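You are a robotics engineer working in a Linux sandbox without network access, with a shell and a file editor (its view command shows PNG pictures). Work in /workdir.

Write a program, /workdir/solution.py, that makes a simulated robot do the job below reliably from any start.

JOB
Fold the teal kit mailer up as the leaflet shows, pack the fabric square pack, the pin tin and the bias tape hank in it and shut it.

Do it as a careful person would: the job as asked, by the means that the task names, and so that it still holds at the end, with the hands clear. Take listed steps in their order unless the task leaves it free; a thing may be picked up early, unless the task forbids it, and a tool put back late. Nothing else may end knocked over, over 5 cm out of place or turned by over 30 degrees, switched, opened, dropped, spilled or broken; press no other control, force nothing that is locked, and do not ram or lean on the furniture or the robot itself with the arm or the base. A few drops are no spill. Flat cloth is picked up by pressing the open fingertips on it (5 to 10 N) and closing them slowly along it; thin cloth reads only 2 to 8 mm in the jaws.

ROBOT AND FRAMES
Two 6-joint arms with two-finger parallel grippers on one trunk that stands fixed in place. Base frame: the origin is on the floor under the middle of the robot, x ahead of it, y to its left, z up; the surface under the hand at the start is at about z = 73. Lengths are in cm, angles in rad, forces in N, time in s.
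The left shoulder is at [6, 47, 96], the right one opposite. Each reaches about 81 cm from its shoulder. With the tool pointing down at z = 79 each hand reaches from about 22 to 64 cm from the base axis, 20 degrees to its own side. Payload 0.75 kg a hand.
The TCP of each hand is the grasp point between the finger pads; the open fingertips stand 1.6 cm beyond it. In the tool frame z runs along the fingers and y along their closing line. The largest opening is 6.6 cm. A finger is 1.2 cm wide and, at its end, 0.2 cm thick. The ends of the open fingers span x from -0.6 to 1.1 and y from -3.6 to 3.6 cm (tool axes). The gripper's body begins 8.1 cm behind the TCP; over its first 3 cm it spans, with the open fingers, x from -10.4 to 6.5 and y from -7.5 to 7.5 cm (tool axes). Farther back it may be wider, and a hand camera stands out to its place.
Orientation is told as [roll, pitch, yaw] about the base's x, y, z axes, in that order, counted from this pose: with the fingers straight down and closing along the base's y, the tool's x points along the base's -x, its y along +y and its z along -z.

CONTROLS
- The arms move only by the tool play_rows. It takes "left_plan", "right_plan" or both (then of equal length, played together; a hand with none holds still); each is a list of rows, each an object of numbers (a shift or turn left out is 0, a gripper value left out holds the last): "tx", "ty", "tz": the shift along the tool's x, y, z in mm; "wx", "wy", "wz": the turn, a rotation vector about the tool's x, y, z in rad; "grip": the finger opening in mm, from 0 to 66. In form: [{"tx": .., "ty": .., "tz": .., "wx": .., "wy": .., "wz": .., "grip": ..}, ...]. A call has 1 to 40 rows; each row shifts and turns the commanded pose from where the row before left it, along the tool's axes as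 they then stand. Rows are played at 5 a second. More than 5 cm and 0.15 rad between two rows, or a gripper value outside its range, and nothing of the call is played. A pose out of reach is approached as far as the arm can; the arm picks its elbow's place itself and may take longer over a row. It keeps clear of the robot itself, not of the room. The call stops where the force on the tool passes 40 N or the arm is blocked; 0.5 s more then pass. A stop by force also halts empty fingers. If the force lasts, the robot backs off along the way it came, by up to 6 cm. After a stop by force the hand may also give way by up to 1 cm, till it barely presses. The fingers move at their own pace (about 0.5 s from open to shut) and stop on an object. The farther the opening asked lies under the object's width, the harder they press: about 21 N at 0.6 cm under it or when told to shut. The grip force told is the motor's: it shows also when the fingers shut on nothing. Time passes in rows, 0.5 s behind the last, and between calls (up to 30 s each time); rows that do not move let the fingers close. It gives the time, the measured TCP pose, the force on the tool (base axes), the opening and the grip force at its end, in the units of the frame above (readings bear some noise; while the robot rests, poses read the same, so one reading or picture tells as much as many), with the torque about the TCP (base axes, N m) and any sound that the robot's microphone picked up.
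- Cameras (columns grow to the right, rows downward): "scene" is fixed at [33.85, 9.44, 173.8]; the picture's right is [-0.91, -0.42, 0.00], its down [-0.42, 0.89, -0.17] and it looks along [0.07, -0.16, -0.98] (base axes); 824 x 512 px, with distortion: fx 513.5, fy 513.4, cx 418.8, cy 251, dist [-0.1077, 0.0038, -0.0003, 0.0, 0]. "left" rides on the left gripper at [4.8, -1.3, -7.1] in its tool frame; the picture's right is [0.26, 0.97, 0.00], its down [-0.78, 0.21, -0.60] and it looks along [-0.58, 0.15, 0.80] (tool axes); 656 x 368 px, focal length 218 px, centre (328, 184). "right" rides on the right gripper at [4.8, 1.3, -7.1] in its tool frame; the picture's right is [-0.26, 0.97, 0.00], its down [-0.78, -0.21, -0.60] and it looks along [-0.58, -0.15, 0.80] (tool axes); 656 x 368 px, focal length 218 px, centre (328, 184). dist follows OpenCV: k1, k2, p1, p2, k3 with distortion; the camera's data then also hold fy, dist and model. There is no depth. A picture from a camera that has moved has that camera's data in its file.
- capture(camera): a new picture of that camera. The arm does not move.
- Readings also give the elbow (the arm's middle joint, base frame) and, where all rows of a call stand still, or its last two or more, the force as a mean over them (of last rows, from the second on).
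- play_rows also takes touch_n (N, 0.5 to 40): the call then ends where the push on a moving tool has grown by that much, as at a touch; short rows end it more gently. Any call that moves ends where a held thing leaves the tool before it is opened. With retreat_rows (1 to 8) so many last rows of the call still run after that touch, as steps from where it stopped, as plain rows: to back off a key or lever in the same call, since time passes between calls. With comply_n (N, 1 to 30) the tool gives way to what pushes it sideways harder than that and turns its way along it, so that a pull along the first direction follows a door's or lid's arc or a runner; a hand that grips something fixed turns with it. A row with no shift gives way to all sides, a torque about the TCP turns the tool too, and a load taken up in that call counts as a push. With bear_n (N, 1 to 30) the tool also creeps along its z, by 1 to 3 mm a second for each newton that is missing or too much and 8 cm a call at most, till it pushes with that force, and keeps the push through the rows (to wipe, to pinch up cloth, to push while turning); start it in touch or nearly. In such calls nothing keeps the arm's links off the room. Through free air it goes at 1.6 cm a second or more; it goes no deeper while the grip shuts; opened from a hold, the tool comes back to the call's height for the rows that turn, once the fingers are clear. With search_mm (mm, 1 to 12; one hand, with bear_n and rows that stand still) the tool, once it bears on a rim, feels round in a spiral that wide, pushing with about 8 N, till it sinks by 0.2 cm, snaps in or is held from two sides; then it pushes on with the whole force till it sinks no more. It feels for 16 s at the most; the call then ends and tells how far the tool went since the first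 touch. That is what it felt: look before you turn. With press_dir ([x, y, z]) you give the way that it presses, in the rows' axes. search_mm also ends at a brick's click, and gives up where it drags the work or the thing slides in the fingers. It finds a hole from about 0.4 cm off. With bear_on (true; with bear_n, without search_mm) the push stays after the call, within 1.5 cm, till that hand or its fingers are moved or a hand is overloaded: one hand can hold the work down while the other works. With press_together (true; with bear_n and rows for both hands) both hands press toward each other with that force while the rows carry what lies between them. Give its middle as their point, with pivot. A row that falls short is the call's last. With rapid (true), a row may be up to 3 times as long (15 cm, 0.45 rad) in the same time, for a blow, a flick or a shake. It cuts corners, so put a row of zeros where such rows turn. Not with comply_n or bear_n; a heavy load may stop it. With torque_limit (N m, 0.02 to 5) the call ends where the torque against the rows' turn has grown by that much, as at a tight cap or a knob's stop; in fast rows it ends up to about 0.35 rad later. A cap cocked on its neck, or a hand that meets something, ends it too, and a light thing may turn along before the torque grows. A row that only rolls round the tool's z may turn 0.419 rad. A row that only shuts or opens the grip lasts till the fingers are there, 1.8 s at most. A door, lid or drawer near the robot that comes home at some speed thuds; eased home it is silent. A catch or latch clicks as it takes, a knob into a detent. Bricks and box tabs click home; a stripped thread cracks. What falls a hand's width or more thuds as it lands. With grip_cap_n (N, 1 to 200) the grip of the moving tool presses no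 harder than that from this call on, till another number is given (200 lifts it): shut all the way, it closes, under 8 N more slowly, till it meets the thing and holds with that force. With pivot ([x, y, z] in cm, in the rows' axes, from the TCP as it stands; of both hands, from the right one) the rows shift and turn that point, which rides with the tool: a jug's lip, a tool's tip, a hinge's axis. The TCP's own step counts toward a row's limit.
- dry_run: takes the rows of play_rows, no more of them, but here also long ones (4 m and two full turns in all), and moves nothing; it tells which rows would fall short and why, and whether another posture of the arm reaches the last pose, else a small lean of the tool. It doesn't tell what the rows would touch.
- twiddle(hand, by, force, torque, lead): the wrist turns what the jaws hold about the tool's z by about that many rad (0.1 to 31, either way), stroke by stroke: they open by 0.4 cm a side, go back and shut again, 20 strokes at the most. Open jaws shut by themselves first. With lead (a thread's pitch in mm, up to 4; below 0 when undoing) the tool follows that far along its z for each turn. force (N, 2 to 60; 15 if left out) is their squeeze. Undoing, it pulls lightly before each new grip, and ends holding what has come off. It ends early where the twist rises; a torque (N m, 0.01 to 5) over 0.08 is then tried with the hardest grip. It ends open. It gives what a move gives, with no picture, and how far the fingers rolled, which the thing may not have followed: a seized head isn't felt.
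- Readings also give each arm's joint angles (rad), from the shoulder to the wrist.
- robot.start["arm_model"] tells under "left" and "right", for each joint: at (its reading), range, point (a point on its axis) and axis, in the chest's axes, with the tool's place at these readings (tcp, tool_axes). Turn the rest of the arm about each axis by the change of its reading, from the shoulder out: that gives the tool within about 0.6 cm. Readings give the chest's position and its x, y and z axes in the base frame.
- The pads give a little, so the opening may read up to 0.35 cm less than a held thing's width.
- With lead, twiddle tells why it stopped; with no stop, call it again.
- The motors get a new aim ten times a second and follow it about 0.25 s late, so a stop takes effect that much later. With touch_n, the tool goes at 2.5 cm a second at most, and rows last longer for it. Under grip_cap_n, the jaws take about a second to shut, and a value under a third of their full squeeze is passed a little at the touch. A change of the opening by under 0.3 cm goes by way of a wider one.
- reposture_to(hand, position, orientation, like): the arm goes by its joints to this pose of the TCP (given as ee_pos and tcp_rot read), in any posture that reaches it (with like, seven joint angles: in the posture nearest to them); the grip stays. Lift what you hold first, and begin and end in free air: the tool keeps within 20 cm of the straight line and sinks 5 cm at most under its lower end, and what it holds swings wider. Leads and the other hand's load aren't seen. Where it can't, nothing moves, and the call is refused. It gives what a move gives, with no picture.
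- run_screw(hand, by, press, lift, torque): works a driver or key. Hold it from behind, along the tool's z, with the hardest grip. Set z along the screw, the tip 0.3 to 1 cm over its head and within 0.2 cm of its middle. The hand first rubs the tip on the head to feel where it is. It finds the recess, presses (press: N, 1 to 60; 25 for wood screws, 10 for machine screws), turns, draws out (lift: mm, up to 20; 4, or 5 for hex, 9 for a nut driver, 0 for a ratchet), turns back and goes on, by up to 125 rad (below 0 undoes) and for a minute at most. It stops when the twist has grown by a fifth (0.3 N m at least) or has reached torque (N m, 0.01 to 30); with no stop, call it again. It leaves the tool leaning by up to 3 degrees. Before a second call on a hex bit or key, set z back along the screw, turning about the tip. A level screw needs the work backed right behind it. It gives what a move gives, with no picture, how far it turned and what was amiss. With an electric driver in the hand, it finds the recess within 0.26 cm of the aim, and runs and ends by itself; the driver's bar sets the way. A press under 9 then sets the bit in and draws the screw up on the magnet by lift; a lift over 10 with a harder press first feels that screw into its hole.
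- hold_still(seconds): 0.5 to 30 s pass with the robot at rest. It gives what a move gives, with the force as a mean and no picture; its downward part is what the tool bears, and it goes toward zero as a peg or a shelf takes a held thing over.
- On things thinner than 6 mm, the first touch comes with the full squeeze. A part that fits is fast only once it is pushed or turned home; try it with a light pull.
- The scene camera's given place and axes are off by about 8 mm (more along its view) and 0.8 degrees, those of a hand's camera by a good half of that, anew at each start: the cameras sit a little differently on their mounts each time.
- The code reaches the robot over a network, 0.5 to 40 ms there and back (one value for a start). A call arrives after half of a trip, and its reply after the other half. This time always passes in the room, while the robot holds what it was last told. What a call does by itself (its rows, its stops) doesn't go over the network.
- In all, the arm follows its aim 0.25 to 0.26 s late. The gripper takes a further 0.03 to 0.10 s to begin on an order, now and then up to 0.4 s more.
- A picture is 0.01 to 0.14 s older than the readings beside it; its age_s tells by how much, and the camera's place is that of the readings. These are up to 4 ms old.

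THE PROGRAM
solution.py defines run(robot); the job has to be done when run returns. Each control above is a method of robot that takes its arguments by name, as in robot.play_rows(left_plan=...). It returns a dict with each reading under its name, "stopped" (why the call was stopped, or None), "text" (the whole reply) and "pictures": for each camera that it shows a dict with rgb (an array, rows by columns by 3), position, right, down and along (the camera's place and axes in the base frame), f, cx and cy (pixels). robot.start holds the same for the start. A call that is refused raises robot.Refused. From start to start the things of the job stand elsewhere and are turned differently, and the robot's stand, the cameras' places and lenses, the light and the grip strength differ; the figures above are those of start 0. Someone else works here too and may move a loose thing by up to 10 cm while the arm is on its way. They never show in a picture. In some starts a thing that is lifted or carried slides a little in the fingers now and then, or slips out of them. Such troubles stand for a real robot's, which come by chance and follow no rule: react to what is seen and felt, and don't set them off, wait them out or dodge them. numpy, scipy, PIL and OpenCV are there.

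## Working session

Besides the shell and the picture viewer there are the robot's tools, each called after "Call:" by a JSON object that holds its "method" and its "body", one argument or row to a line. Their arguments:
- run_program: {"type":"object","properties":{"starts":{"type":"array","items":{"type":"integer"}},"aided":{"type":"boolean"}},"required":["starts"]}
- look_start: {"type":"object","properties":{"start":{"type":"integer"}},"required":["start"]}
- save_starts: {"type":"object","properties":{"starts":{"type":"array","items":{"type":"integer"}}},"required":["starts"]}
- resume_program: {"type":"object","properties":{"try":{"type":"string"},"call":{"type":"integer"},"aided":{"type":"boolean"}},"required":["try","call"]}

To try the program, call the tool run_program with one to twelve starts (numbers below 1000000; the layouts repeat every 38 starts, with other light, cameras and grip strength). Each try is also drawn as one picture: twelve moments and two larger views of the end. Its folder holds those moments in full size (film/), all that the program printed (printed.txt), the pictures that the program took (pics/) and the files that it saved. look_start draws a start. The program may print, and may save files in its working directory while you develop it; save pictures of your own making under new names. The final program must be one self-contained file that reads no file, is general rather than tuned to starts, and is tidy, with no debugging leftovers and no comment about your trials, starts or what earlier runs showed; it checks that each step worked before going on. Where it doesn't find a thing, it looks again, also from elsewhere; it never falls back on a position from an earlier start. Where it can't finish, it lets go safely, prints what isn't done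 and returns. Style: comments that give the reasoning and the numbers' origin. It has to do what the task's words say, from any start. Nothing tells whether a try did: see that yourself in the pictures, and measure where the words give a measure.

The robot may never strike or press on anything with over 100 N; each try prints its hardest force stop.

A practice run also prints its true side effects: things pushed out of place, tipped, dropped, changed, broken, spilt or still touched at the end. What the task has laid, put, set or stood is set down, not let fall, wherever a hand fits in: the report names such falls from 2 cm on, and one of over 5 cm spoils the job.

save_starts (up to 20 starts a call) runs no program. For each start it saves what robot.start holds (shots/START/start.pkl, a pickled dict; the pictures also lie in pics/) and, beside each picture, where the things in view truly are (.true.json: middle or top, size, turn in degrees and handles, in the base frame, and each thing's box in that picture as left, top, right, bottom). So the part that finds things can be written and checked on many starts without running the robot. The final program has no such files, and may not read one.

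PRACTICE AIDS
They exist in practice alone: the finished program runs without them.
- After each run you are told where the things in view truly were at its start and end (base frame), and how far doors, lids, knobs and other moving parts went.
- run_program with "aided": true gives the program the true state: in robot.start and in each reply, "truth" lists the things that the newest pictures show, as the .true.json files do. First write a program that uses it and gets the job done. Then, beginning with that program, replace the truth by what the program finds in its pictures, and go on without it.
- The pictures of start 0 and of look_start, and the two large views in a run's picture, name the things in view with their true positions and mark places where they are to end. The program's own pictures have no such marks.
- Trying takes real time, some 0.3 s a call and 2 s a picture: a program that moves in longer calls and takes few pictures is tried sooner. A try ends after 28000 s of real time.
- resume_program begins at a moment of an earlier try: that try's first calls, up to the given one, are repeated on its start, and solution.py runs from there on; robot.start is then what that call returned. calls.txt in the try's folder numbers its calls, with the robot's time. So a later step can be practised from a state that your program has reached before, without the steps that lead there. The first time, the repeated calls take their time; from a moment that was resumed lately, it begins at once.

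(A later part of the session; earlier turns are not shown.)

View /workdir/runs/087_start198/film.png

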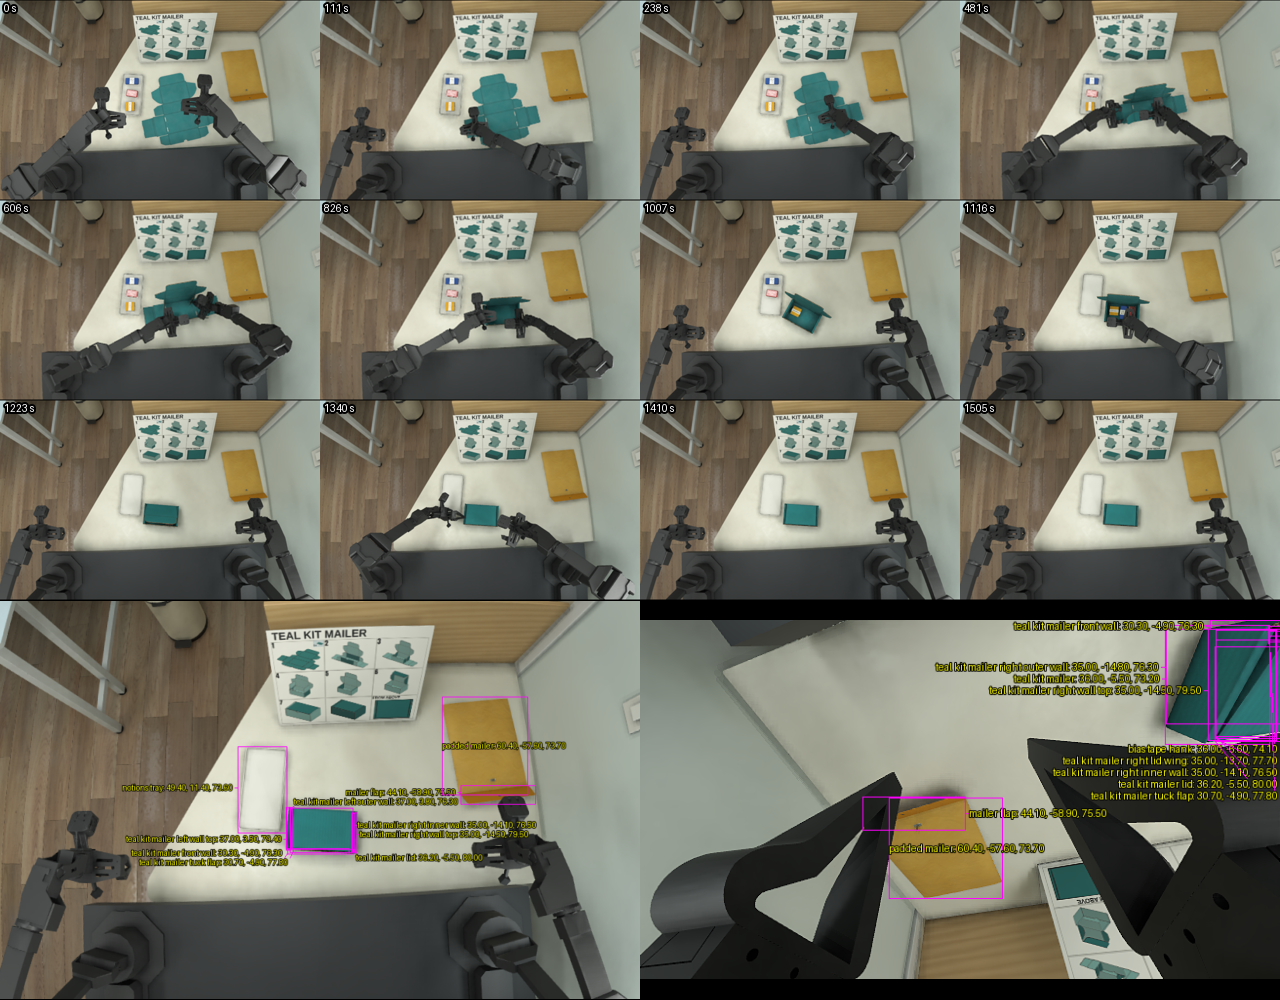

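View /workdir/runs/087_start191/film.png

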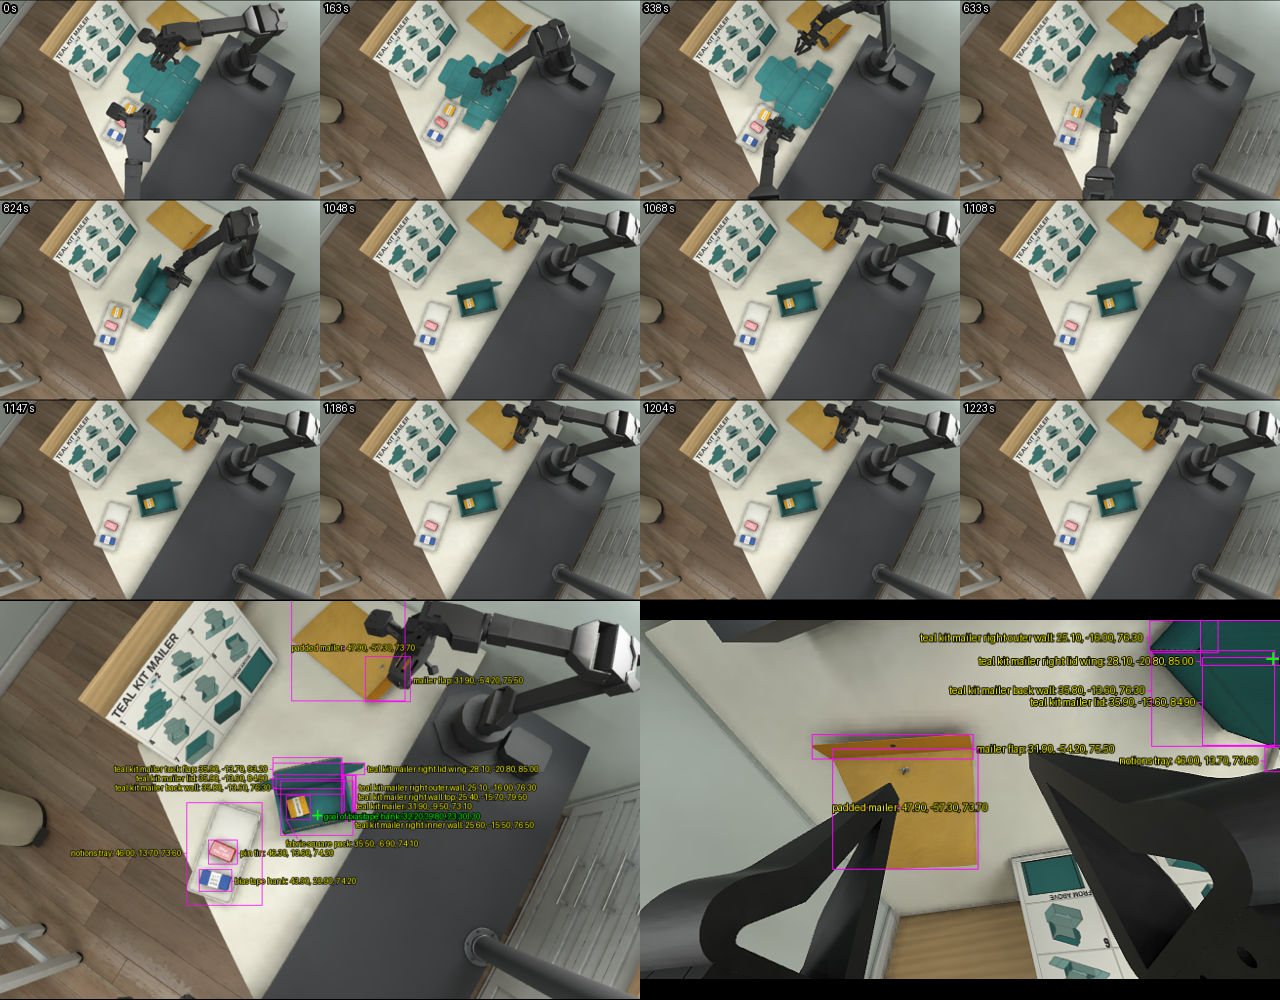

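```bash
cd /workdir; cat src/i_pack.py; cat src/k_main.py
```

```text
# ---------------------------------------------------------------- packing

TABLE_MIDDLE, TABLE_HALF = vec(45, -12, TABLE_Z), (38, 62)  # the part of the room that is searched
FLOOR = .35      # the tray's floor and the mailer's base lie about this high over the table
GRASP = .3       # how far over that floor the fingertips take an item: low, as the items are only 1.6 cm high


@dataclass
class Item:
    name: str
    colour: str
    size: tuple          # length, width and height
    level: float         # the height at which its colour shows: the tin's sides are red too
    place: tuple = None  # x, y and yaw of its length, as last seen
    packed: bool = False
    span: tuple = None   # once it is packed, from where to where it lies across the mailer

    def spot(self, tracker, view, frame, half, cell):
        """The patch of its colour that is most like it in size: how far off that is, and x, y and yaw in the frame."""
        found = [(np.inf, None)]
        for points in tracker.patches(view, view.masks[self.colour], frame, half, cell, .6 * self.size[0] - 1):
            if len(points) * cell ** 2 > 3:  # the hank's two blue ends together cover 12 cm2
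                middle, (a, b), yaw = cv2.minAreaRect(np.float32(points))
                miss = abs(max(a, b) - self.size[0]) + abs(min(a, b) - self.size[1])
                found.append((miss, vec(*middle, yaw + 90 * (a < b))))
        return min(found, key=lambda k: k[0])

    def see(self, rig, view, tolerance=1.6):
        """Look for it in a picture: near its last place if that is a hand's picture, else all over the table."""
        near = view.name in SIDES and self.place is not None
        middle, half = (vec(*self.place[:2], TABLE_Z), (16, 16)) if near else (TABLE_MIDDLE, TABLE_HALF)
        miss, place = self.spot(rig.tracker, view, (middle + (FLOOR + self.level) * Z, np.eye(3)), half, .1 if near else .15)
        if miss < tolerance:
            self.place = place + (*middle[:2], 0)
            rig.things[self.name] = Block.around(self.corners(), 0, 0, 2.1, loose=True)
        return miss < tolerance

    def corners(self):
        half = vec(*self.size[:2], 0) / 2
        return put(self.place[None], half * [(1, 1, 0), (1, -1, 0), (-1, -1, 0), (-1, 1, 0)])[0]

    def check_packed(self, rig):
        """It counts as packed with its middle well inside the walls, which stand at u = 5.5 and v = 8.4."""
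        origin, basis = rig.tracker.frame()
        u, v, _ = ((self.corners() - origin) @ basis).T
        self.packed, self.span = abs(u.mean()) < 4 and abs(v.mean()) < 7, (v.min(), v.max())
        if self.packed:
            del rig.things[self.name]


def find(rig, item):
    for number, view in enumerate(rig.lookouts()):
        if item.see(rig, view, 1.6 + .35 * number):  # one that is half hidden, or lies on its side, does in the end
            return
        if item.place is not None and cast_rays(rig.tracker.placed(), view.eye, item.corners() + Z).min() < 1:
            return  # the lid hides the place where it was seen before; the hand looks there before it grasps
        item.place = None
    raise Setback(f'the {item.name} is not to be seen')


def map_room(rig, view, items):
    """Mark what else stands on the table, from a picture of the scene camera."""
    tracker, frame = rig.tracker, (TABLE_MIDDLE, np.eye(3))
    if all([item.see(rig, view) for item in items if not item.packed]) and not any(item.packed for item in items):
        # The tray is of clear plastic and hardly shows. Its rim runs 2.6 cm outside the items.
        rig.things['tray'] = Block.around(np.vstack([item.corners() for item in items]), 2.6, 0, 1.3, loose=True)
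    yellow = tracker.patches(view, view.masks['yellow'], frame, TABLE_HALF, .4, .4)
    for number, points in enumerate(points for points in yellow if len(points) * .4 ** 2 > 80):
        rig.things[f'envelope {number}'] = Block.around(points + TABLE_MIDDLE[:2], .3, 0, 3.6, loose=True)  # with its flap
    # Teal that lies wholly beyond the blank is printed on the leaflet, from 5 cm over its foot on. It leans far back.
    placed = tracker.placed()
    teal = [np.c_[points, np.zeros(len(points))] + TABLE_MIDDLE
            for points in tracker.patches(view, view.votes > 0, frame, TABLE_HALF, .4, .4)]
    printed = [points for points in teal if len(points) > 60 and points[:, 0].min() > tracker.pose()[0] + 20
               and panel_distances(placed, points).min() > 3]
    if printed and 'leaflet' not in rig.things:
        (x, right, _), left = np.vstack(printed).min(0), np.vstack(printed)[:, 1].max()
        for name, foot, height in (('leaflet', x - 5, 4), ('leaflet top', x + 2, 16)):
            rig.things[name] = Block((foot + 20, (left + right) / 2, TABLE_Z), (20, (left - right) / 2 + 6, height))


def choose_grasp(rig, item, sides):
    """The hand and waypoint (base frame) that take an item across its width, and the hand's lean along it.
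    In the mailer the hand must lean about 16 degrees toward its mount, so it best takes the item that way too.
    Leaning across lifts one fingertip, so little of that is allowed. The right hand spares sliding the mailer."""
    opening, options = min(OPEN, item.size[1] + 1.9), []
    quarters = range(0, 360, 90 if item.size[0] == item.size[1] else 180)
    blocks, placed = [block for name, block in rig.things.items() if name != item.name], rig.tracker.placed()
    for side, quarter, lean, across in product(sides, quarters, range(1, 37, 5), range(-10, 11, 5)):
        axes = turn(Z, item.place[2] + quarter) @ attitude(0, lean, across)
        way = Way((*item.place[:2], TABLE_Z + FLOOR + GRASP + .35 * opening * sind(abs(across))), axes, opening)
        body = arm_spheres(side, way.tcp(), axes, opening)
        body = body[body[:, 5] == 0]
        lack = max(overreach(side, way.tcp(), axes).max() + .5, (body[:, 3] - clearance(blocks, body[:, :3])).max() + 1, 0)
        hindered = max((body[:, 3] + 1 - panel_distances(placed, body[:, :3])).max(), 0)
        options.append((lack + .2 * hindered + .02 * abs(lean - 16) + .05 * abs(across) + .7 * (side == 'left'), side, way, lean))
    return min(options, key=lambda option: option[0])[1:]


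def slot_way(item, items, lean):
    """Where to set an item down: beside the others and as far from them as can be, but over 1 cm from where the
    wings come down. The camera is toward the lid. The fingers thicken upward, so near a side wall the hand leans to
    the middle. They don't fit into a tight gap, where they would wedge the neighbours apart, so there they stop at
    the neighbours' top, and the item slides down between them."""
    half = item.size[1] / 2
    limit = 7 - half
    places, gaps = np.linspace(limit, -limit, 100), np.full(100, 20.)
    for low, high in (other.span for other in items if other.packed):
        gaps = np.minimum(gaps, np.maximum(low - places, places - high) - half)
    v = places[gaps.argmax()]
    across = np.interp(v, (-limit, 2 - limit, limit - 2, limit), (-14, 0, 0, 14))
    axes = turn(Z, 180) @ attitude(0, np.clip(lean, 12, 22), across)
    return Way((.8, v, CARD + GRASP + .1 + half * sind(abs(across)) + 1.55 * (gaps.max() < 1)), axes, SHUT)


def pick(rig, side, item, way, lean):
    """Take an item, aiming by the hand's own camera. Returns the grasp that was used and its lean."""
    for _ in range(4):
        rig.reach(side, rig.local(drawn_back(way, 6)))
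        before = item.place
        if not item.see(rig, rig.view(side), 2.5):
            item.place = None
            raise Setback(f'the {item.name} is not where it was')
        _, way, lean = choose_grasp(rig, item, [side])
        if np.linalg.norm((item.place - before)[:2]) < 1.2 and rig.wrist_turn(side, rig.local(way))[1] < .3:
            break
    rig.move(side, drawn_back(way, 4), drawn_back(way, 2.2), frame=BASE, step=1.5, free=True)
    rig.move(side, way, frame=BASE, step=.7)
    rig.move(side, *[way.but(grip=SHUT)] * 4, frame=BASE)
    if not 1 < rig.width(side) < item.size[1] + .8:
        raise Setback(f'the {side} hand has no hold of the {item.name}')
    del rig.things[item.name]
    item.place, rig.arms[side].load = None, item.size[0] / 2
    return way, lean


def slid(rig, side, item, lean):
    """The item's middle in the tool's frame. It may have slid along the pads."""
    tcp, axes = rig.arms[side].pose()
    basis = axes @ attitude(0, lean).T
    miss, place = item.spot(rig.tracker, rig.view(side), (tcp + axes @ TIP + (item.level - GRASP) * basis[:, 2], basis), (7, 5), .08)
    return TIP + (axes.T @ basis[:, 0] * place[0] if miss < 1.5 else 0)


def set_down(rig, side, down):
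    """Lower an item its last 2 cm. The fit is tight, so a finger may come to bear on a neighbour.
    The hand then stops short, by less than the items' height."""
    with suppress(Setback):
        for way in (shifted(down, 0, 0, 1), shifted(down, 0, 0, .4), down.but(push=-2 * Z)):
            rig.move(side, way, step=.4)
            if rig.arms[side].error()[2] > .9:
                break


def pack(rig, item, items):
    """Carry one item from wherever it lies into the mailer and set it down on the base."""
    release(rig)
    find(rig, item)
    item.check_packed(rig)
    if item.packed:
        return
    side, way, lean = choose_grasp(rig, item, SIDES)
    body = arm_spheres(side, way.tcp(), way.axes, way.grip)[:-3]
    down = slot_way(item, items, lean)
    arrange(rig, [(side, down), (side, shifted(down, 0, 0, 9))], blocks=[Block.around(body, 3, 5, 30)])
    release(rig)
    way, lean = pick(rig, side, item, way, lean)
    arm, width = rig.arms[side], rig.width(side)
    down, via = slot_way(item, items, lean), round_lid(rig.where(side)[0])

    def check_held():
        if rig.width(side) < width - 1:
            raise Setback(f'the {item.name} has slipped out')

    try:
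        rig.move(side, shifted(way.but(grip=SHUT), 0, 0, 6), frame=BASE, step=1.5, free=True)
        check_held()
        rig.reach(side, shifted(down, -.8, 0, 9), via=via)
        check_held()
        rig.look('scene', side)
        down = down.but(at=slid(rig, side, item, lean))
        rig.move(side, shifted(down, 0, 0, 7), shifted(down, 0, 0, 2.2), step=1.2, free=True)
        set_down(rig, side, down)
    except Setback:
        if rig.width(side) > width - 1:  # still held: put it back
            rig.move(side, Way((*rig.where(side)[0][:2], 10)))
            rig.reach(side, rig.local(shifted(way.but(grip=SHUT), 0, 0, 6)), via=via[::-1])
            rig.move(side, way.but(grip=SHUT), frame=BASE, step=1)
        raise
    finally:
        arm.load = 0.
    loose = Way(*rig.where(side), width + .7)  # barely open, not to shove the neighbours
    rig.move(side, *[loose] * 4, drawn_back(loose, 2), shifted(loose, -.8, -.25 * down.point[1], 9), step=1, free=True)
    item.place, view = vec(*(arm.pose()[0][:2]), 0), rig.view(side)
    rig.fit([view], .3)  # a finger may have nudged the mailer
    if item.see(rig, view, 2.5):
        item.check_packed(rig)
    else:
        item.place = None


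# ---------------------------------------------------------------- the job

TRIES = 10


def find_mailer(rig):
    for view in rig.lookouts():
        for _ in range(2):  # the silhouette of upright panels changes with the place
            rig.tracker.search_pose(view, np.arange(-80, 61, 4))
        if rig.fit([view], 0):
            return
    raise Setback('the mailer is not to be seen')


def calibrate(rig):
    """Each hand views the flat blank from four unlike attitudes, which tells the tracker its joints' errors."""
    middle = rig.tracker.frame()[0]
    for side, s in SIDES.items():
        for offset, (yaw, du, dv) in (((2, 12, 11), (0, 0, 35)), ((6, 10, 7), (70, 0, 10)),
                                      ((4, 14, 6), (-80, -10, 35)), ((3, 14, 6), (0, 15, 0))):
            way = Way(middle + vec(*offset) * (1, s, 1), attitude(s * yaw, du, s * dv), OPEN)
            while overreach(side, way.tcp(), way.axes)[-1] > -.5:
                way = shifted(way, *unit((shoulder(side) - way.point) * (1, 1, 0)))
            rig.travel(side, rig.local(way))
            rig.look(side, slip=0)
        rig.park(side)


def survey(rig, items):
    find_mailer(rig)
    rig.nearest = max(24, rig.tracker.pose()[0] - 7.5)  # the table's edge leaves that much room in front of the blank
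    calibrate(rig)
    map_room(rig, rig.view('scene'), items)
    rig.calibrated = True


def back_off(rig):
    """Open both hands and draw them back along their fingers."""
    for side in sorted(SIDES, key=lambda side: rig.arms[side].hold is not None):
        try:
            rig.arms[side].relax()
            rig.move(side, Way(rig.where(side)[0]), grip_cap_n=200)
            let_go(rig, side)
        except Setback:  # the way back is barred, so go up
            with suppress(Setback):
                rig.move(side, Way(rig.where(side)[0] + 6 * Z, grip=4.))


def recover(rig, items):
    """After a setback, find everything anew. If the mailer hasn't moved, a doubt about its place was groundless."""
    before, rig.wary = rig.tracker.pose(), True
    if rig.outcomes:  # the move may have been cut short half-way
        rig.outcomes.append({name: (angle + rig.tracker.angle(name)) / 2 for name, angle in rig.outcomes[0].items()})
    back_off(rig)
    find_mailer(rig)
    rig.wary = np.abs(rig.tracker.pose() - before) @ (1, 1, .2) > 1.5
    map_room(rig, rig.view('scene'), items)


def job(rig, items):
    """The steps in the leaflet's order: what each is for, how to tell that it is done, and how to do it.
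    The inner walls are eased up first, while there is room beside them; they would later lie under the ears."""
    def bent(name, least):
        return lambda: rig.tracker.angle(name) > least

    def folded(side):
        roll = Roll(rig, side)
        return [(f'raise the {side} flap', bent(f'{side} outer', 35), roll.raise_flap),
                (f'crease the {side} flap', bent(f'{side} top', 35), roll.crease),
                (f'lock the {side} wall', roll.latched, roll.close)]

    def lifted(name, least=26):
        return f'lift the {name} panel', bent(name, least), partial(lift, rig, name)

    return [('find the mailer', lambda: rig.calibrated, partial(survey, rig, items)),
            lifted('left inner'), lifted('right inner'), lifted('right wing', 22),
            ('lift the back wall', bent('back', 22), partial(swing_lid, rig, 78, 5)),
            lifted('front', 30),
            ('stand the back wall up', bent('back', 76), partial(swing_lid, rig, 146, 20)),
            ('stand the front wall up', bent('front', 77), partial(stand_front_wall, rig)),
            *((f'fold the {side} {wall} ear in', bent(f'{side} {wall} ear', 55), partial(fold_ear, rig, side, wall))
              for side in SIDES for wall in ('back', 'front')),
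            *folded('right'), *folded('left'),
            *((f'pack the {item.name}', lambda item=item: item.packed, partial(pack, rig, item, items)) for item in items),
            ('shut the lid', lambda: rig.lid == 'shut', partial(shut, rig))]


def attempt(rig, items, done, action):
    """Try one step till it is seen to be done. Returns whether it is."""
    upset = False
    for _ in range(TRIES):
        try:
            if upset:
                recover(rig, items)
            upset = False
            if not done():
                action()
            if done():
                rig.wary = True
                return True
        except (Setback, rig.robot.Refused) as setback:
            print('Setback:', setback)
            upset = True
    return False


def make_items():
    return [Item('fabric square pack', 'yellow', (5.1, 5.1, 1.7), 1.7),
            Item('pin tin', 'red', (6.6, 4, 1.6), 1.),
            Item('bias tape hank', 'blue', (7.8, 3.8, 1.6), 1.6)]


def finish(rig):
    for side in SIDES:
        try:
            release(rig)
            rig.park(side)
        except (Setback, rig.robot.Refused):
            back_off(rig)


def run(robot):
    rig, items = Rig(robot), make_items()
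    steps = job(rig, items)
    for number, (_, done, action) in enumerate(steps):
        if not attempt(rig, items, done, action):
            back_off(rig)
            print('Not done:', '; '.join(step[0] for step in steps[number:]))
            break
    else:
        print('The mailer is folded, packed and shut.')
    finish(rig)
```

```bash
cd /workdir; grep -n "out of reach" src/*.py; cat src/g_hands.py; cat src/j_shut.py; tail -30 runs/087_start191/calls.txt | cut -c1-220
```

```text
src/f_rig.py:57:        short = re.search(r'out of reach.*?row (\d+).*?short by ([\d.]+) cm and ([\d.]+) rad', reply['text'])
src/f_rig.py:67:                self.arms[side].aim = np.mean(aims[side][row - (f'{side} hand out of reach' in reply['text']):row + 1], 0)
src/f_rig.py:74:        raise Setback(reply['stopped'] or 'a pose is out of reach')
# ---------------------------------------------------------------- holding and sliding the mailer

WIDE = 6.2  # an opening that leaves the fingers room to give either way


def finger(sign, grip):
    """The end of one finger's pad; with sign 0, the middle between both."""
    return TIP + Y * sign * grip / 2


def tip_drop(axes):
    """How far the lowest corner of a fingertip, 1.2 by 0.2 cm, lies under its middle."""
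    return .55 * abs(axes[2, 0]) + .2 * abs(axes[2, 1])


def between(first, last, step):
    return np.linspace(first, last, 2 + int(abs(last - first) / step))


def spot(rig, name, flat, folds):
    """A point of a panel and the panel's axes in the mailer's frame, with some creases changed."""
    rotations, shifts = place_panels(np.zeros(3), np.eye(3), with_folds(rig.tracker.angles(), folds))
    return rotations[INDEX[name]] @ vec(*flat) + shifts[INDEX[name]], rotations[INDEX[name]]


def drawn_back(way, distance):
    return way.but(point=way.point - distance * way.axes[:, 2], push=(0, 0, 0))


def shifted(way, u, v, z):
    return way.but(point=way.point + vec(u, v, z))


def check_pinch(rig, side, name):
    """Card between the pads reads 0.18 cm or more, empty jaws 0.01."""
    if not .08 < rig.width(side) < 1.2:
        raise Setback(f'the {side} hand has no hold of the {name}')


def on_wing(rig, side, back, wing, slant, grip=SHUT, out=3.3, below=0., lid=0.):
    """The hand along a wing, with the end of its rear finger so far out from the crease and below the card's middle."""
    s = SIDES[side]
    point, axes = spot(rig, f'{side} wing', (16.8 + out / 2, s * (8.2 + out), CARD / 2 - below),
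                       {'back': back, 'lid': lid, f'{side} wing': wing})
    return Way(point, axes @ turn(Z, -s * slant) @ attitude(180, 0, 90 * s), grip, finger(-s, grip))


def on_lid(rig, side, back=88, lid=0, press=8):
    """Wing and lid pinched together from the side. This steers the back wall and presses the mailer down."""
    return on_wing(rig, side, back, 0, 22, out=-1, lid=lid).but(push=-press * Z)


def at_helm(rig):
    """The left hand's hold for turning the flat blank: on its flap, in reach and clear of the plate till it lies square."""
    poses = np.linspace(rig.tracker.pose(), (*rig.tracker.pose()[:2], SQUARE), 5)
    attitudes = [turn(Z, yaw) @ attitude(0, lean) for lean in (30, 38) for yaw in (90, 75, 105, 60, 45, 30, 15, 0)]
    ways = [Way((2, v, CARD + tip_drop(axes)), axes, 5, push=-10 * Z) for axes in attitudes for v in (13, 18.5)]
    return min(ways, key=lambda way: awkwardness(poses, [('left', way)], rig.blocks()).max())


def hold_way(rig, side, kind):
    """The blank weighs less than its creases resist, so one hand holds it down while the other folds.
    Fingertips press on the base, the flat lid, a side flap or a finished side wall's rim, or the jaws pinch
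    the front wall or the lid. The hand leans away from the middle, which leaves that free for the other.
    The rim is 0.75 cm wide and the lid's wing passes just inside it, so only the shut fingers' thin edge fits there."""
    if rig.arms[side].hold == kind:
        return rig.arms[side].grasp
    if kind in ('lid', 'helm'):
        return on_lid(rig, side) if kind == 'lid' else at_helm(rig)
    s = SIDES[side]
    (u, v, z), (yaw, lean), grip, press = {'base': ((0, 3, CARD), (0, 0), WIDE, 10),
                                           'flat lid': ((17.5, 4, CARD), (90, 15), WIDE, 10),
                                           'flap': ((0, 15.3, CARD), (90, 31), WIDE, 18),
                                           'rim': ((-2, 8.75, 6.7), (0, 55), SHUT, 16),
                                           'wall': ((-5.65, 3, 3.3), (-90, 30), SHUT, 8),
                                           'handle': ((-5.65, 3, 3.5), (-90, 8), SHUT, 4)}[kind]
    axes = attitude(s * yaw, 0, s * lean)
    return Way((u, s * v, z + tip_drop(axes)), axes, grip, push=-press * Z)


def press_on(rig, side, way):
    """Look from 3 cm over a waypoint, correct the aim just short of it, and bear on it."""
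    rig.reach(side, drawn_back(way, 5), drawn_back(way, 3))
    rig.look(side)
    rig.move(side, shifted(drawn_back(way, 0), 0, 0, .9), free=True)
    rig.move(side, drawn_back(way, 0), way, step=.5)


def pinch_wall(rig, side, way):
    fork = way.but(grip=4., push=(0, 0, 0))
    rig.reach(side, drawn_back(fork, 5.5))
    rig.look(side)
    fork = shifted(fork, -2.5 * cosd(rig.tracker.angle('front')), 0, 0)
    rig.move(side, drawn_back(fork, 4), fork, *[way.but(grip=grip, push=(0, 0, 0)) for grip in (2.5, 1.2, SHUT, SHUT)],
             way, step=1.2)
    check_pinch(rig, side, 'front wall')
    rig.tracker.expect({'front': 89}, 2)


def pinch_lid(rig, side):
    way, angle = partial(on_wing, rig, side, wing=0, slant=22), rig.tracker.angle
    below = 2.5 - 2.5 * sind(angle(f'{side} wing'))
    rig.reach(side, way(angle('back'), grip=5, out=8, below=below))
    rig.look(side)
    start = angle('back')
    rig.move(side, *(way(start, grip=grip, out=out, below=below * grip / 5) for grip, out in ((5, 7), (5, -1), (2.5, -1))),
             *(way(back, out=-1) for back in (start, start, *between(start, 88, 6))), on_lid(rig, side), step=1.2)
    check_pinch(rig, side, 'lid')
    rig.tracker.expect({'back': 87, 'lid': 0, f'{side} wing': 0}, 3)


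def hold(rig, kinds):
    """Make these, by hand, the only holds on the mailer."""
    for side, arm in rig.arms.items():
        if arm.hold not in (None, kinds.get(side)):
            let_go(rig, side)
    for side, kind in kinds.items():
        if rig.arms[side].hold:
            continue
        way = hold_way(rig, side, kind)
        if kind == 'lid':
            pinch_lid(rig, side)
        else:
            (pinch_wall if kind in ('wall', 'handle') else press_on)(rig, side, way)
        rig.arms[side].hold, rig.arms[side].grasp = kind, way


def release(rig):
    hold(rig, {})


def let_go(rig, side, distance=6.):
    """Stop pressing, open, and draw back along the fingers."""
    arm, (point, axes) = rig.arms[side], rig.where(side)
    rig.tracker.expect({'wall': {'front': 85}, 'handle': {'front': 85}, 'lid': {'back': 88, 'lid': -1}}.get(arm.hold, {}), 3)
    opening, arm.hold = [Way(point, grip=4.)] * 3 if arm.grip < 4 and rig.width(side) > .08 else [], None
    rig.move(side, Way(point), *opening, Way(point - distance * axes[:, 2]), step=1.2, free=True)


def carry(rig, pose, press):
    """Slide the mailer toward a pose by the hands that hold it. It may slip, so look afterwards."""
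    start, paths = rig.tracker.pose(), {}
    for side in (side for side, arm in rig.arms.items() if arm.hold):
        point, axes = rig.where(side)
        ways = [Way(vec(x, y, TABLE_Z) + turn(Z, yaw) @ point, turn(Z, yaw) @ axes, push=-press * Z)
                for x, y, yaw in np.linspace(start, pose, 7)]
        # The table drags with 0.6 of the press, which would hold the soft arm back and wedge it down.
        paths[side] = [ways[0], *(way.but(push=way.push + .6 * press * unit(way.point - last.point))
                                  for last, way in zip(ways, ways[1:])), ways[-1]]
    rig.play(paths, step=1, frame=BASE)
    rig.tracker.state[Tracker.PLACE] = start + .9 * (pose - start)
    rig.tracker.loosen(np.abs(pose - start) @ (.1, .1, .04))
    rig.look('scene', *paths)


def arrange(rig, *choices, blocks=()):
    """Slide the mailer, if need be, to where the hands can do one of these choices of waypoints, and return its
    number. No one pose suits all steps: the left arm reaches only the near left of the table, and the robot's
    plate overhangs the near edge.
    The pads grip card better than the table does, so till the walls stand, pressing fingertips take it along.
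    Those of one hand stand too close together to turn it."""
    angle = rig.tracker.angle
    standing = angle('front') > 70
    if standing:
        options = [{'right': 'wall' if angle('left inner') < 90 else 'handle'}]
    elif max(angle('left inner'), angle('back')) < 10:
        options = [{'right': 'base'}, {'left': 'helm', 'right': 'flat lid'}]
    else:
        options = [{'right': 'base'} if angle('back') < 60 else {'left': 'flap'}, {'left': 'flap', 'right': 'flap'}]
    lost, blocks = 0., rig.blocks() + list(blocks)
    for _ in range(6):
        carriers = [([(side, hold_way(rig, side, kind)) for side, kind in kinds.items()], standing or len(kinds) > 1)
                    for kinds in options]
        bother = [.15 + .45 * sum(rig.arms[side].hold != kind for side, kind in kinds.items()) for kinds in options]
        pose, number = choose_pose(rig.tracker, choices, carriers, bother, blocks, rig.nearest)
        shift = pose - rig.tracker.pose()
        if not shift.any():
            break
        hold(rig, options[number])
        pose[2] = pose[2] if shift[2] else rig.tracker.pose()[2]
        # The arm's play and the pads' slip swallow up to 1.5 cm of a stroke. The next one makes up for that.
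        heading = shift * (1, 1, 0) / (np.linalg.norm(shift[:2]) + 1e-9)
        pose += lost * heading
        carry(rig, pose, 4 if standing else 8)
        lost = np.clip((pose - rig.tracker.pose()) @ heading, 0, 1.5)
        for side in options[number]:
            point, grasp = rig.where(side, meant=False)[0], rig.arms[side].grasp
            if np.linalg.norm((point - grasp.point)[:2]) > 2.8:  # any farther and it could slide off its panel
                let_go(rig, side)
            else:
                rig.move(side, Way(rig.where(side)[0], push=grasp.push))
    return suitability(rig.tracker.pose()[None], choices, blocks).argmin()
# ---------------------------------------------------------------- shutting the lid

HALF_DOWN = 52  # at this angle of the lid its wings are inside the side walls, and the tuck flap is still free
AJAR = 36       # where it springs back to from there, braked by the wings; under 30 degrees they may jump out again
# The states in which a setback may leave the lid, close enough together for the tracker to find the true one.
LID_STATES = [{'lid': lid, 'left wing': left, 'right wing': right, 'tuck': tuck} for lid, left, right, tuck in (
    *product((3, 15), (0,), (0,), (0,)), *product((3, 15), (54,), (54,), (0, 25, 52)),
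    *product((24,), (54, 82), (54, 82), (0, 25, 52)), *product((35, 47), (87,), (87,), (0, 25, 52)),
    *product((60, 75, 90), (89,), (89,), (40, 95)))]


def over_wing(rig, side, wing, lid, grip=SHUT, back=0.):
    """A wing pinched from its far edge. As it turns in, the hand leans, so that the two hands' rails stay apart.
    It slants just enough to clear the tuck flap, as it must follow the lid down and the wrist goes only so far."""
    s, folds = SIDES[side], {'lid': lid, f'{side} wing': wing}
    lean = np.interp(wing, (50, 95), (0, 10))
    point, axes = spot(rig, f'{side} wing', (19, s * 11.6, -max(grip - 1, 0) / 2), folds)
    local = turn(Y, lean) @ turn(Z, s * 12) @ np.array([[0, 0, -1.], [s, 0, 0], [0, -s, 0]])
    return drawn_back(Way(point, axes @ local, grip, finger(s, max(grip, CARD + 2 * sind(lean)))), back)


def beside_tuck(rig, lid, tuck, grip=SHUT, out=0.):
    """The tuck flap pinched from the right."""
    point, axes = spot(rig, 'tuck', (26.7, -6.4 - out, CARD / 2), {'lid': lid, 'tuck': tuck})
    return Way(point, axes @ turn(Z, -10) @ np.array([[1., 0, 0], [0, 0, 1], [0, -1, 0]]), grip)


def astride(rig, lid, tuck, depth, room):
    """One fingertip this deep down the tuck flap's outer face, the other with this much room over the lid."""
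    folds, grip = {'lid': lid, 'tuck': tuck}, 5.4
    front, axes = spot(rig, 'tuck', (23.05 + depth, -1, 0), folds)
    rear = np.array([spot(rig, 'lid', (u, -1, -room), folds)[0] for u in np.arange(16, 23, .1)]) - front
    rear = rear[np.abs(np.linalg.norm(rear, axis=1) - grip).argmin()]
    lean = max(18, np.degrees(np.arctan2(rear[2], rear[0])))
    return Way(front, attitude(90, -lean, -8), grip, finger(1, grip),
               np.interp(tuck, (50, 90), (0, 3)) * axes[:, 2] - 3 * (room == 0) * Z)


def on_top(rig, lid, lean, press=0, gap=0):
    """The rear fingertip on the middle of the lid."""
    return Way(spot(rig, 'lid', (17.8, -1, -gap), {'lid': lid})[0], attitude(90, -lean, -8), WIDE, finger(-1, WIDE), -press * Z)


def facing_lid(side):
    """Where a hand's camera sees the lid from in front and from its side."""
    return Way((-7, 12 * SIDES[side], 16), attitude(-70 * SIDES[side], 0, 25 * SIDES[side]), WIDE)


def inspect_lid(rig):
    """From above, a lid that stands nearly upright looks much like one that is shut, so both hands look too."""
    for side in SIDES:
        with suppress(Setback):
            rig.reach(side, shifted(facing_lid(side), -1, 4 * SIDES[side], 0), make_room=False)
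    rig.outcomes = [{}, *LID_STATES]
    rig.look('scene', *SIDES)


def turn_wings_in(rig):
    """Each hand turns a wing in, and both bring the lid half down. It springs back part of the way, but by
    then the side walls have caught the wings' slanting edges, and they steer them from there on."""
    def both(*rows):
        rig.play({side: [over_wing(rig, side, *row) for row in rows] for side in SIDES}, step=1.2)

    angle = rig.tracker.angle
    tuck_ways = (beside_tuck(rig, AJAR, 0, 3, 8), beside_tuck(rig, 58, 0), beside_tuck(rig, 45, 97),
                 astride(rig, 47, 53, 4.3, .7), astride(rig, 50, 112, 3.8, .3), astride(rig, 71, 104, 3, 0), on_top(rig, 90, -6))
    wing_rows = ((0, 0, 4, 3), (45, 0), (94, 0), (94, 20), (94, 36), (94, 44), (92, HALF_DOWN), (87, 44, 2.2, 5))
    if angle('lid') < 12:  # any lower, the lid is in the way of a hand that takes the front wall
        arrange(rig, [('left', hold_way(rig, 'left', 'rim')), *(('right', way) for way in tuck_ways),
                      *((side, over_wing(rig, side, *row)) for side in SIDES for row in wing_rows)])
    release(rig)
    for side in SIDES:
        rig.reach(side, over_wing(rig, side, angle(f'{side} wing'), angle('lid'), 4, 6), make_room=side == 'left')
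        rig.look(side)
    lid, wings = angle('lid'), {side: angle(f'{side} wing') for side in SIDES}
    rig.play({side: [over_wing(rig, side, wings[side], lid, *row) for row in ((4, 5), (4,), (2,), (), ())]
              for side in SIDES}, step=1.2)
    for side in SIDES:
        check_pinch(rig, side, 'wing')
    both(*((wing, lid) for wing in between(max(wings.values()) + 10, 94, 12)))
    foresee(rig, *({'lid': rest, 'left wing': left, 'right wing': right}
                   for rest, left, right in ((AJAR, 87, 87), (25, 83, 83), (25, 53, 83), (25, 83, 53), (6, 55, 55))))
    for lid in between(lid, HALF_DOWN, 10)[1:]:
        both((94 if lid < HALF_DOWN else 92, lid))
    rig.wait(25)
    both((90, 48), (88, 45), *[(87, 44, 2.2)] * 6)  # let go while the wings are deep inside, so that they rub on the walls
    both((87, 44, 2.2, 5))
    rig.look('scene', *SIDES, slip=1.5)  # a wing that springs out against a finger makes the mailer jump


def check_rim(rig):
    """Fingertips that slip off the rim sink by over 1 cm, as the arm is pushing down."""
    if rig.where('left', meant=False)[0][2] < 5.9:
        raise Setback('the left hand has slipped off the rim')


def bend_tuck(rig):
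    """Pinch the tuck flap from the side, set the lid's crease so that the lid stays half down, and overbend the flap."""
    angle, way = rig.tracker.angle, partial(beside_tuck, rig)
    rig.park('right')
    hold(rig, {'left': 'rim'})
    rig.reach('right', way(angle('lid'), angle('tuck'), 3, 10), way(angle('lid'), angle('tuck'), 3, 4))
    rig.outcomes = [{'tuck': angle('tuck') + knock} for knock in (0, 20, 40)]  # only this side view would show a knock
    rig.look('right')
    lid, tuck = angle('lid'), angle('tuck')
    rig.move('right', way(lid, tuck, 3, 2), free=True)
    check_rim(rig)
    # The jaws close a little farther down, since pulling the lid back could let a wing jump out.
    lower = np.clip(45, lid, lid + 7)
    foresee(rig, {'lid': 47, 'tuck': 54, 'left wing': 89, 'right wing': 89}, *({f'{side} wing': 53} for side in SIDES))
    rig.move('right', way(lid, tuck, 3), *(way(lower, tuck, grip) for grip in (3, 1.5, SHUT, SHUT, SHUT)), step=1.2)
    check_pinch(rig, 'right', 'tuck flap')
    for lid in between(lower, 58, 9)[1:]:  # from beyond 58 degrees it would stay too low
        rig.move('right', way(lid, tuck), step=.9)
        if np.linalg.norm(rig.arms['right'].error()) > 1.3:  # the crease alone holds the hand back by 0.5 cm
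            raise Setback('a wing is caught on the rim')
    rig.wait(5)
    check_rim(rig)
    rig.move('right', *(way(lid, max(tuck, least)) for lid, least in ((53, 12), (48, 25), (46, 40), (45, 55))), step=1.2)
    rig.move('right', *(way(45, bent) for bent in (70, 85, 97)), step=1.2)
    rig.wait(5)
    rig.move('right', way(46, 80), way(47, 56), *[way(47, 52, 1.5)] * 5, way(47, 52, 1.5, 4), way(47, 52, 4.5, 11),
             step=1.2, free=True)
    rig.look('right')


def tuck_in(rig):
    """Astride the lid's edge, one fingertip folds the tuck flap under while the other steers the lid down behind
    the front wall. Then that fingertip presses the lid home, where the flap's friction keeps it."""
    angle, way = rig.tracker.angle, partial(astride, rig)
    hold(rig, {'left': 'rim'})
    if angle('lid') < 64:
        start = drawn_back(way(angle('lid'), angle('tuck'), 4.3, .7), 3)
        rig.travel('right', shifted(start, 0, -18, 2), start)
        rig.look('right')
        lid, tuck = angle('lid'), angle('tuck')
        foresee(rig, {'lid': 70, 'tuck': 99}, {'lid': 70, 'tuck': 35})
        for row in ((lid, tuck, 4.3, .7), (lid, max(tuck, 66), 4.3, .7), (lid + 1, 81, 4.2, .7), (lid + 2, 97, 4, .6),
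                    (lid + 3, 112, 3.8, .3), (max(56, lid + 4), 113, 3.5, 0), (max(61, lid + 5), 112, 3.3, 0),
                    (66, 109, 3.1, 0), (71, 104, 3, 0)):
            check_rim(rig)
            rig.move('right', way(*row), step=1.2)
    else:
        rig.reach('right', on_top(rig, angle('lid'), 15, gap=3))
    rig.outcomes = [{'lid': 90, 'tuck': 88}, {'lid': 76, 'tuck': 98}, {'lid': 74, 'tuck': 30}, {'lid': 50, 'tuck': 55}]
    rig.creep('right', [on_top(rig, max(lid, angle('lid')), lean, press) for lid, lean, press in (
        (71, 15, 3), (73, 5, 3), (78, -3, 3), (84, -6, 4), (90, -6, 6), (90, -6, 12))])
    rig.wait(10)
    felt = 90 - np.degrees((rig.where('right', finger(-1, WIDE), meant=False)[0][2] - 6.6) / 5.8)
    rig.move('right', on_top(rig, 90, -6, gap=4), facing_lid('right'), free=True)
    rig.look('scene', 'right', 'left')
    # The pictures show whether the lid has sprung up again. Its last 10 degrees the fingertip's height tells better.
    if angle('lid') > 79:
        rig.tracker.expect({'lid': felt}, 2)
    if angle('lid') > 84 and angle('tuck') > 70:
        rig.lid = 'shut'


def shut(rig):
    """Do the next of the three stages. Which that is, the lid's state tells, since a stage can come undone."""
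    angle, doubt, rig.lid = rig.tracker.angle, rig.lid == 'doubtful', 'open'
    try:
        if doubt:
            inspect_lid(rig)
        # A wing that is caught on the rim hardly shows. Turning the wings in again does no harm while the flap is straight.
        wings_out = min(angle('left wing'), angle('right wing')) < 70
        if angle('lid') < (40 if wings_out else 32 if doubt and angle('tuck') < 45 else 24):
            turn_wings_in(rig)
        elif angle('tuck') < 45:
            bend_tuck(rig)
        else:
            tuck_in(rig)
    except (Setback, rig.robot.Refused):
        rig.lid, rig.outcomes = 'doubtful', [{}, *LID_STATES]
        raise


487 1178.8 s play_rows
488 1179.6 s play_rows
489 1181.1 s play_rows
490 1182.7 s play_rows
491 1186.4 s play_rows
492 1186.5 s capture
493 1186.7 s capture
494 1186.9 s capture
495 1193.3 s play_rows
496 1194.1 s play_rows
497 1194.9 s play_rows
498 1195.6 s play_rows
499 1197.3 s play_rows
500 1198.0 s play_rows
501 1199.0 s play_rows
502 1200.5 s play_rows
503 1204.3 s play_rows
504 1204.3 s capture
505 1204.5 s capture
506 1204.7 s capture
507 1210.9 s play_rows
508 1211.6 s play_rows
509 1212.4 s play_rows
510 1213.1 s play_rows
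511 1214.8 s play_rows
512 1215.6 s play_rows
513 1216.3 s play_rows
514 1217.8 s play_rows
515 1219.4 s play_rows
516 1223.2 s play_rows
```

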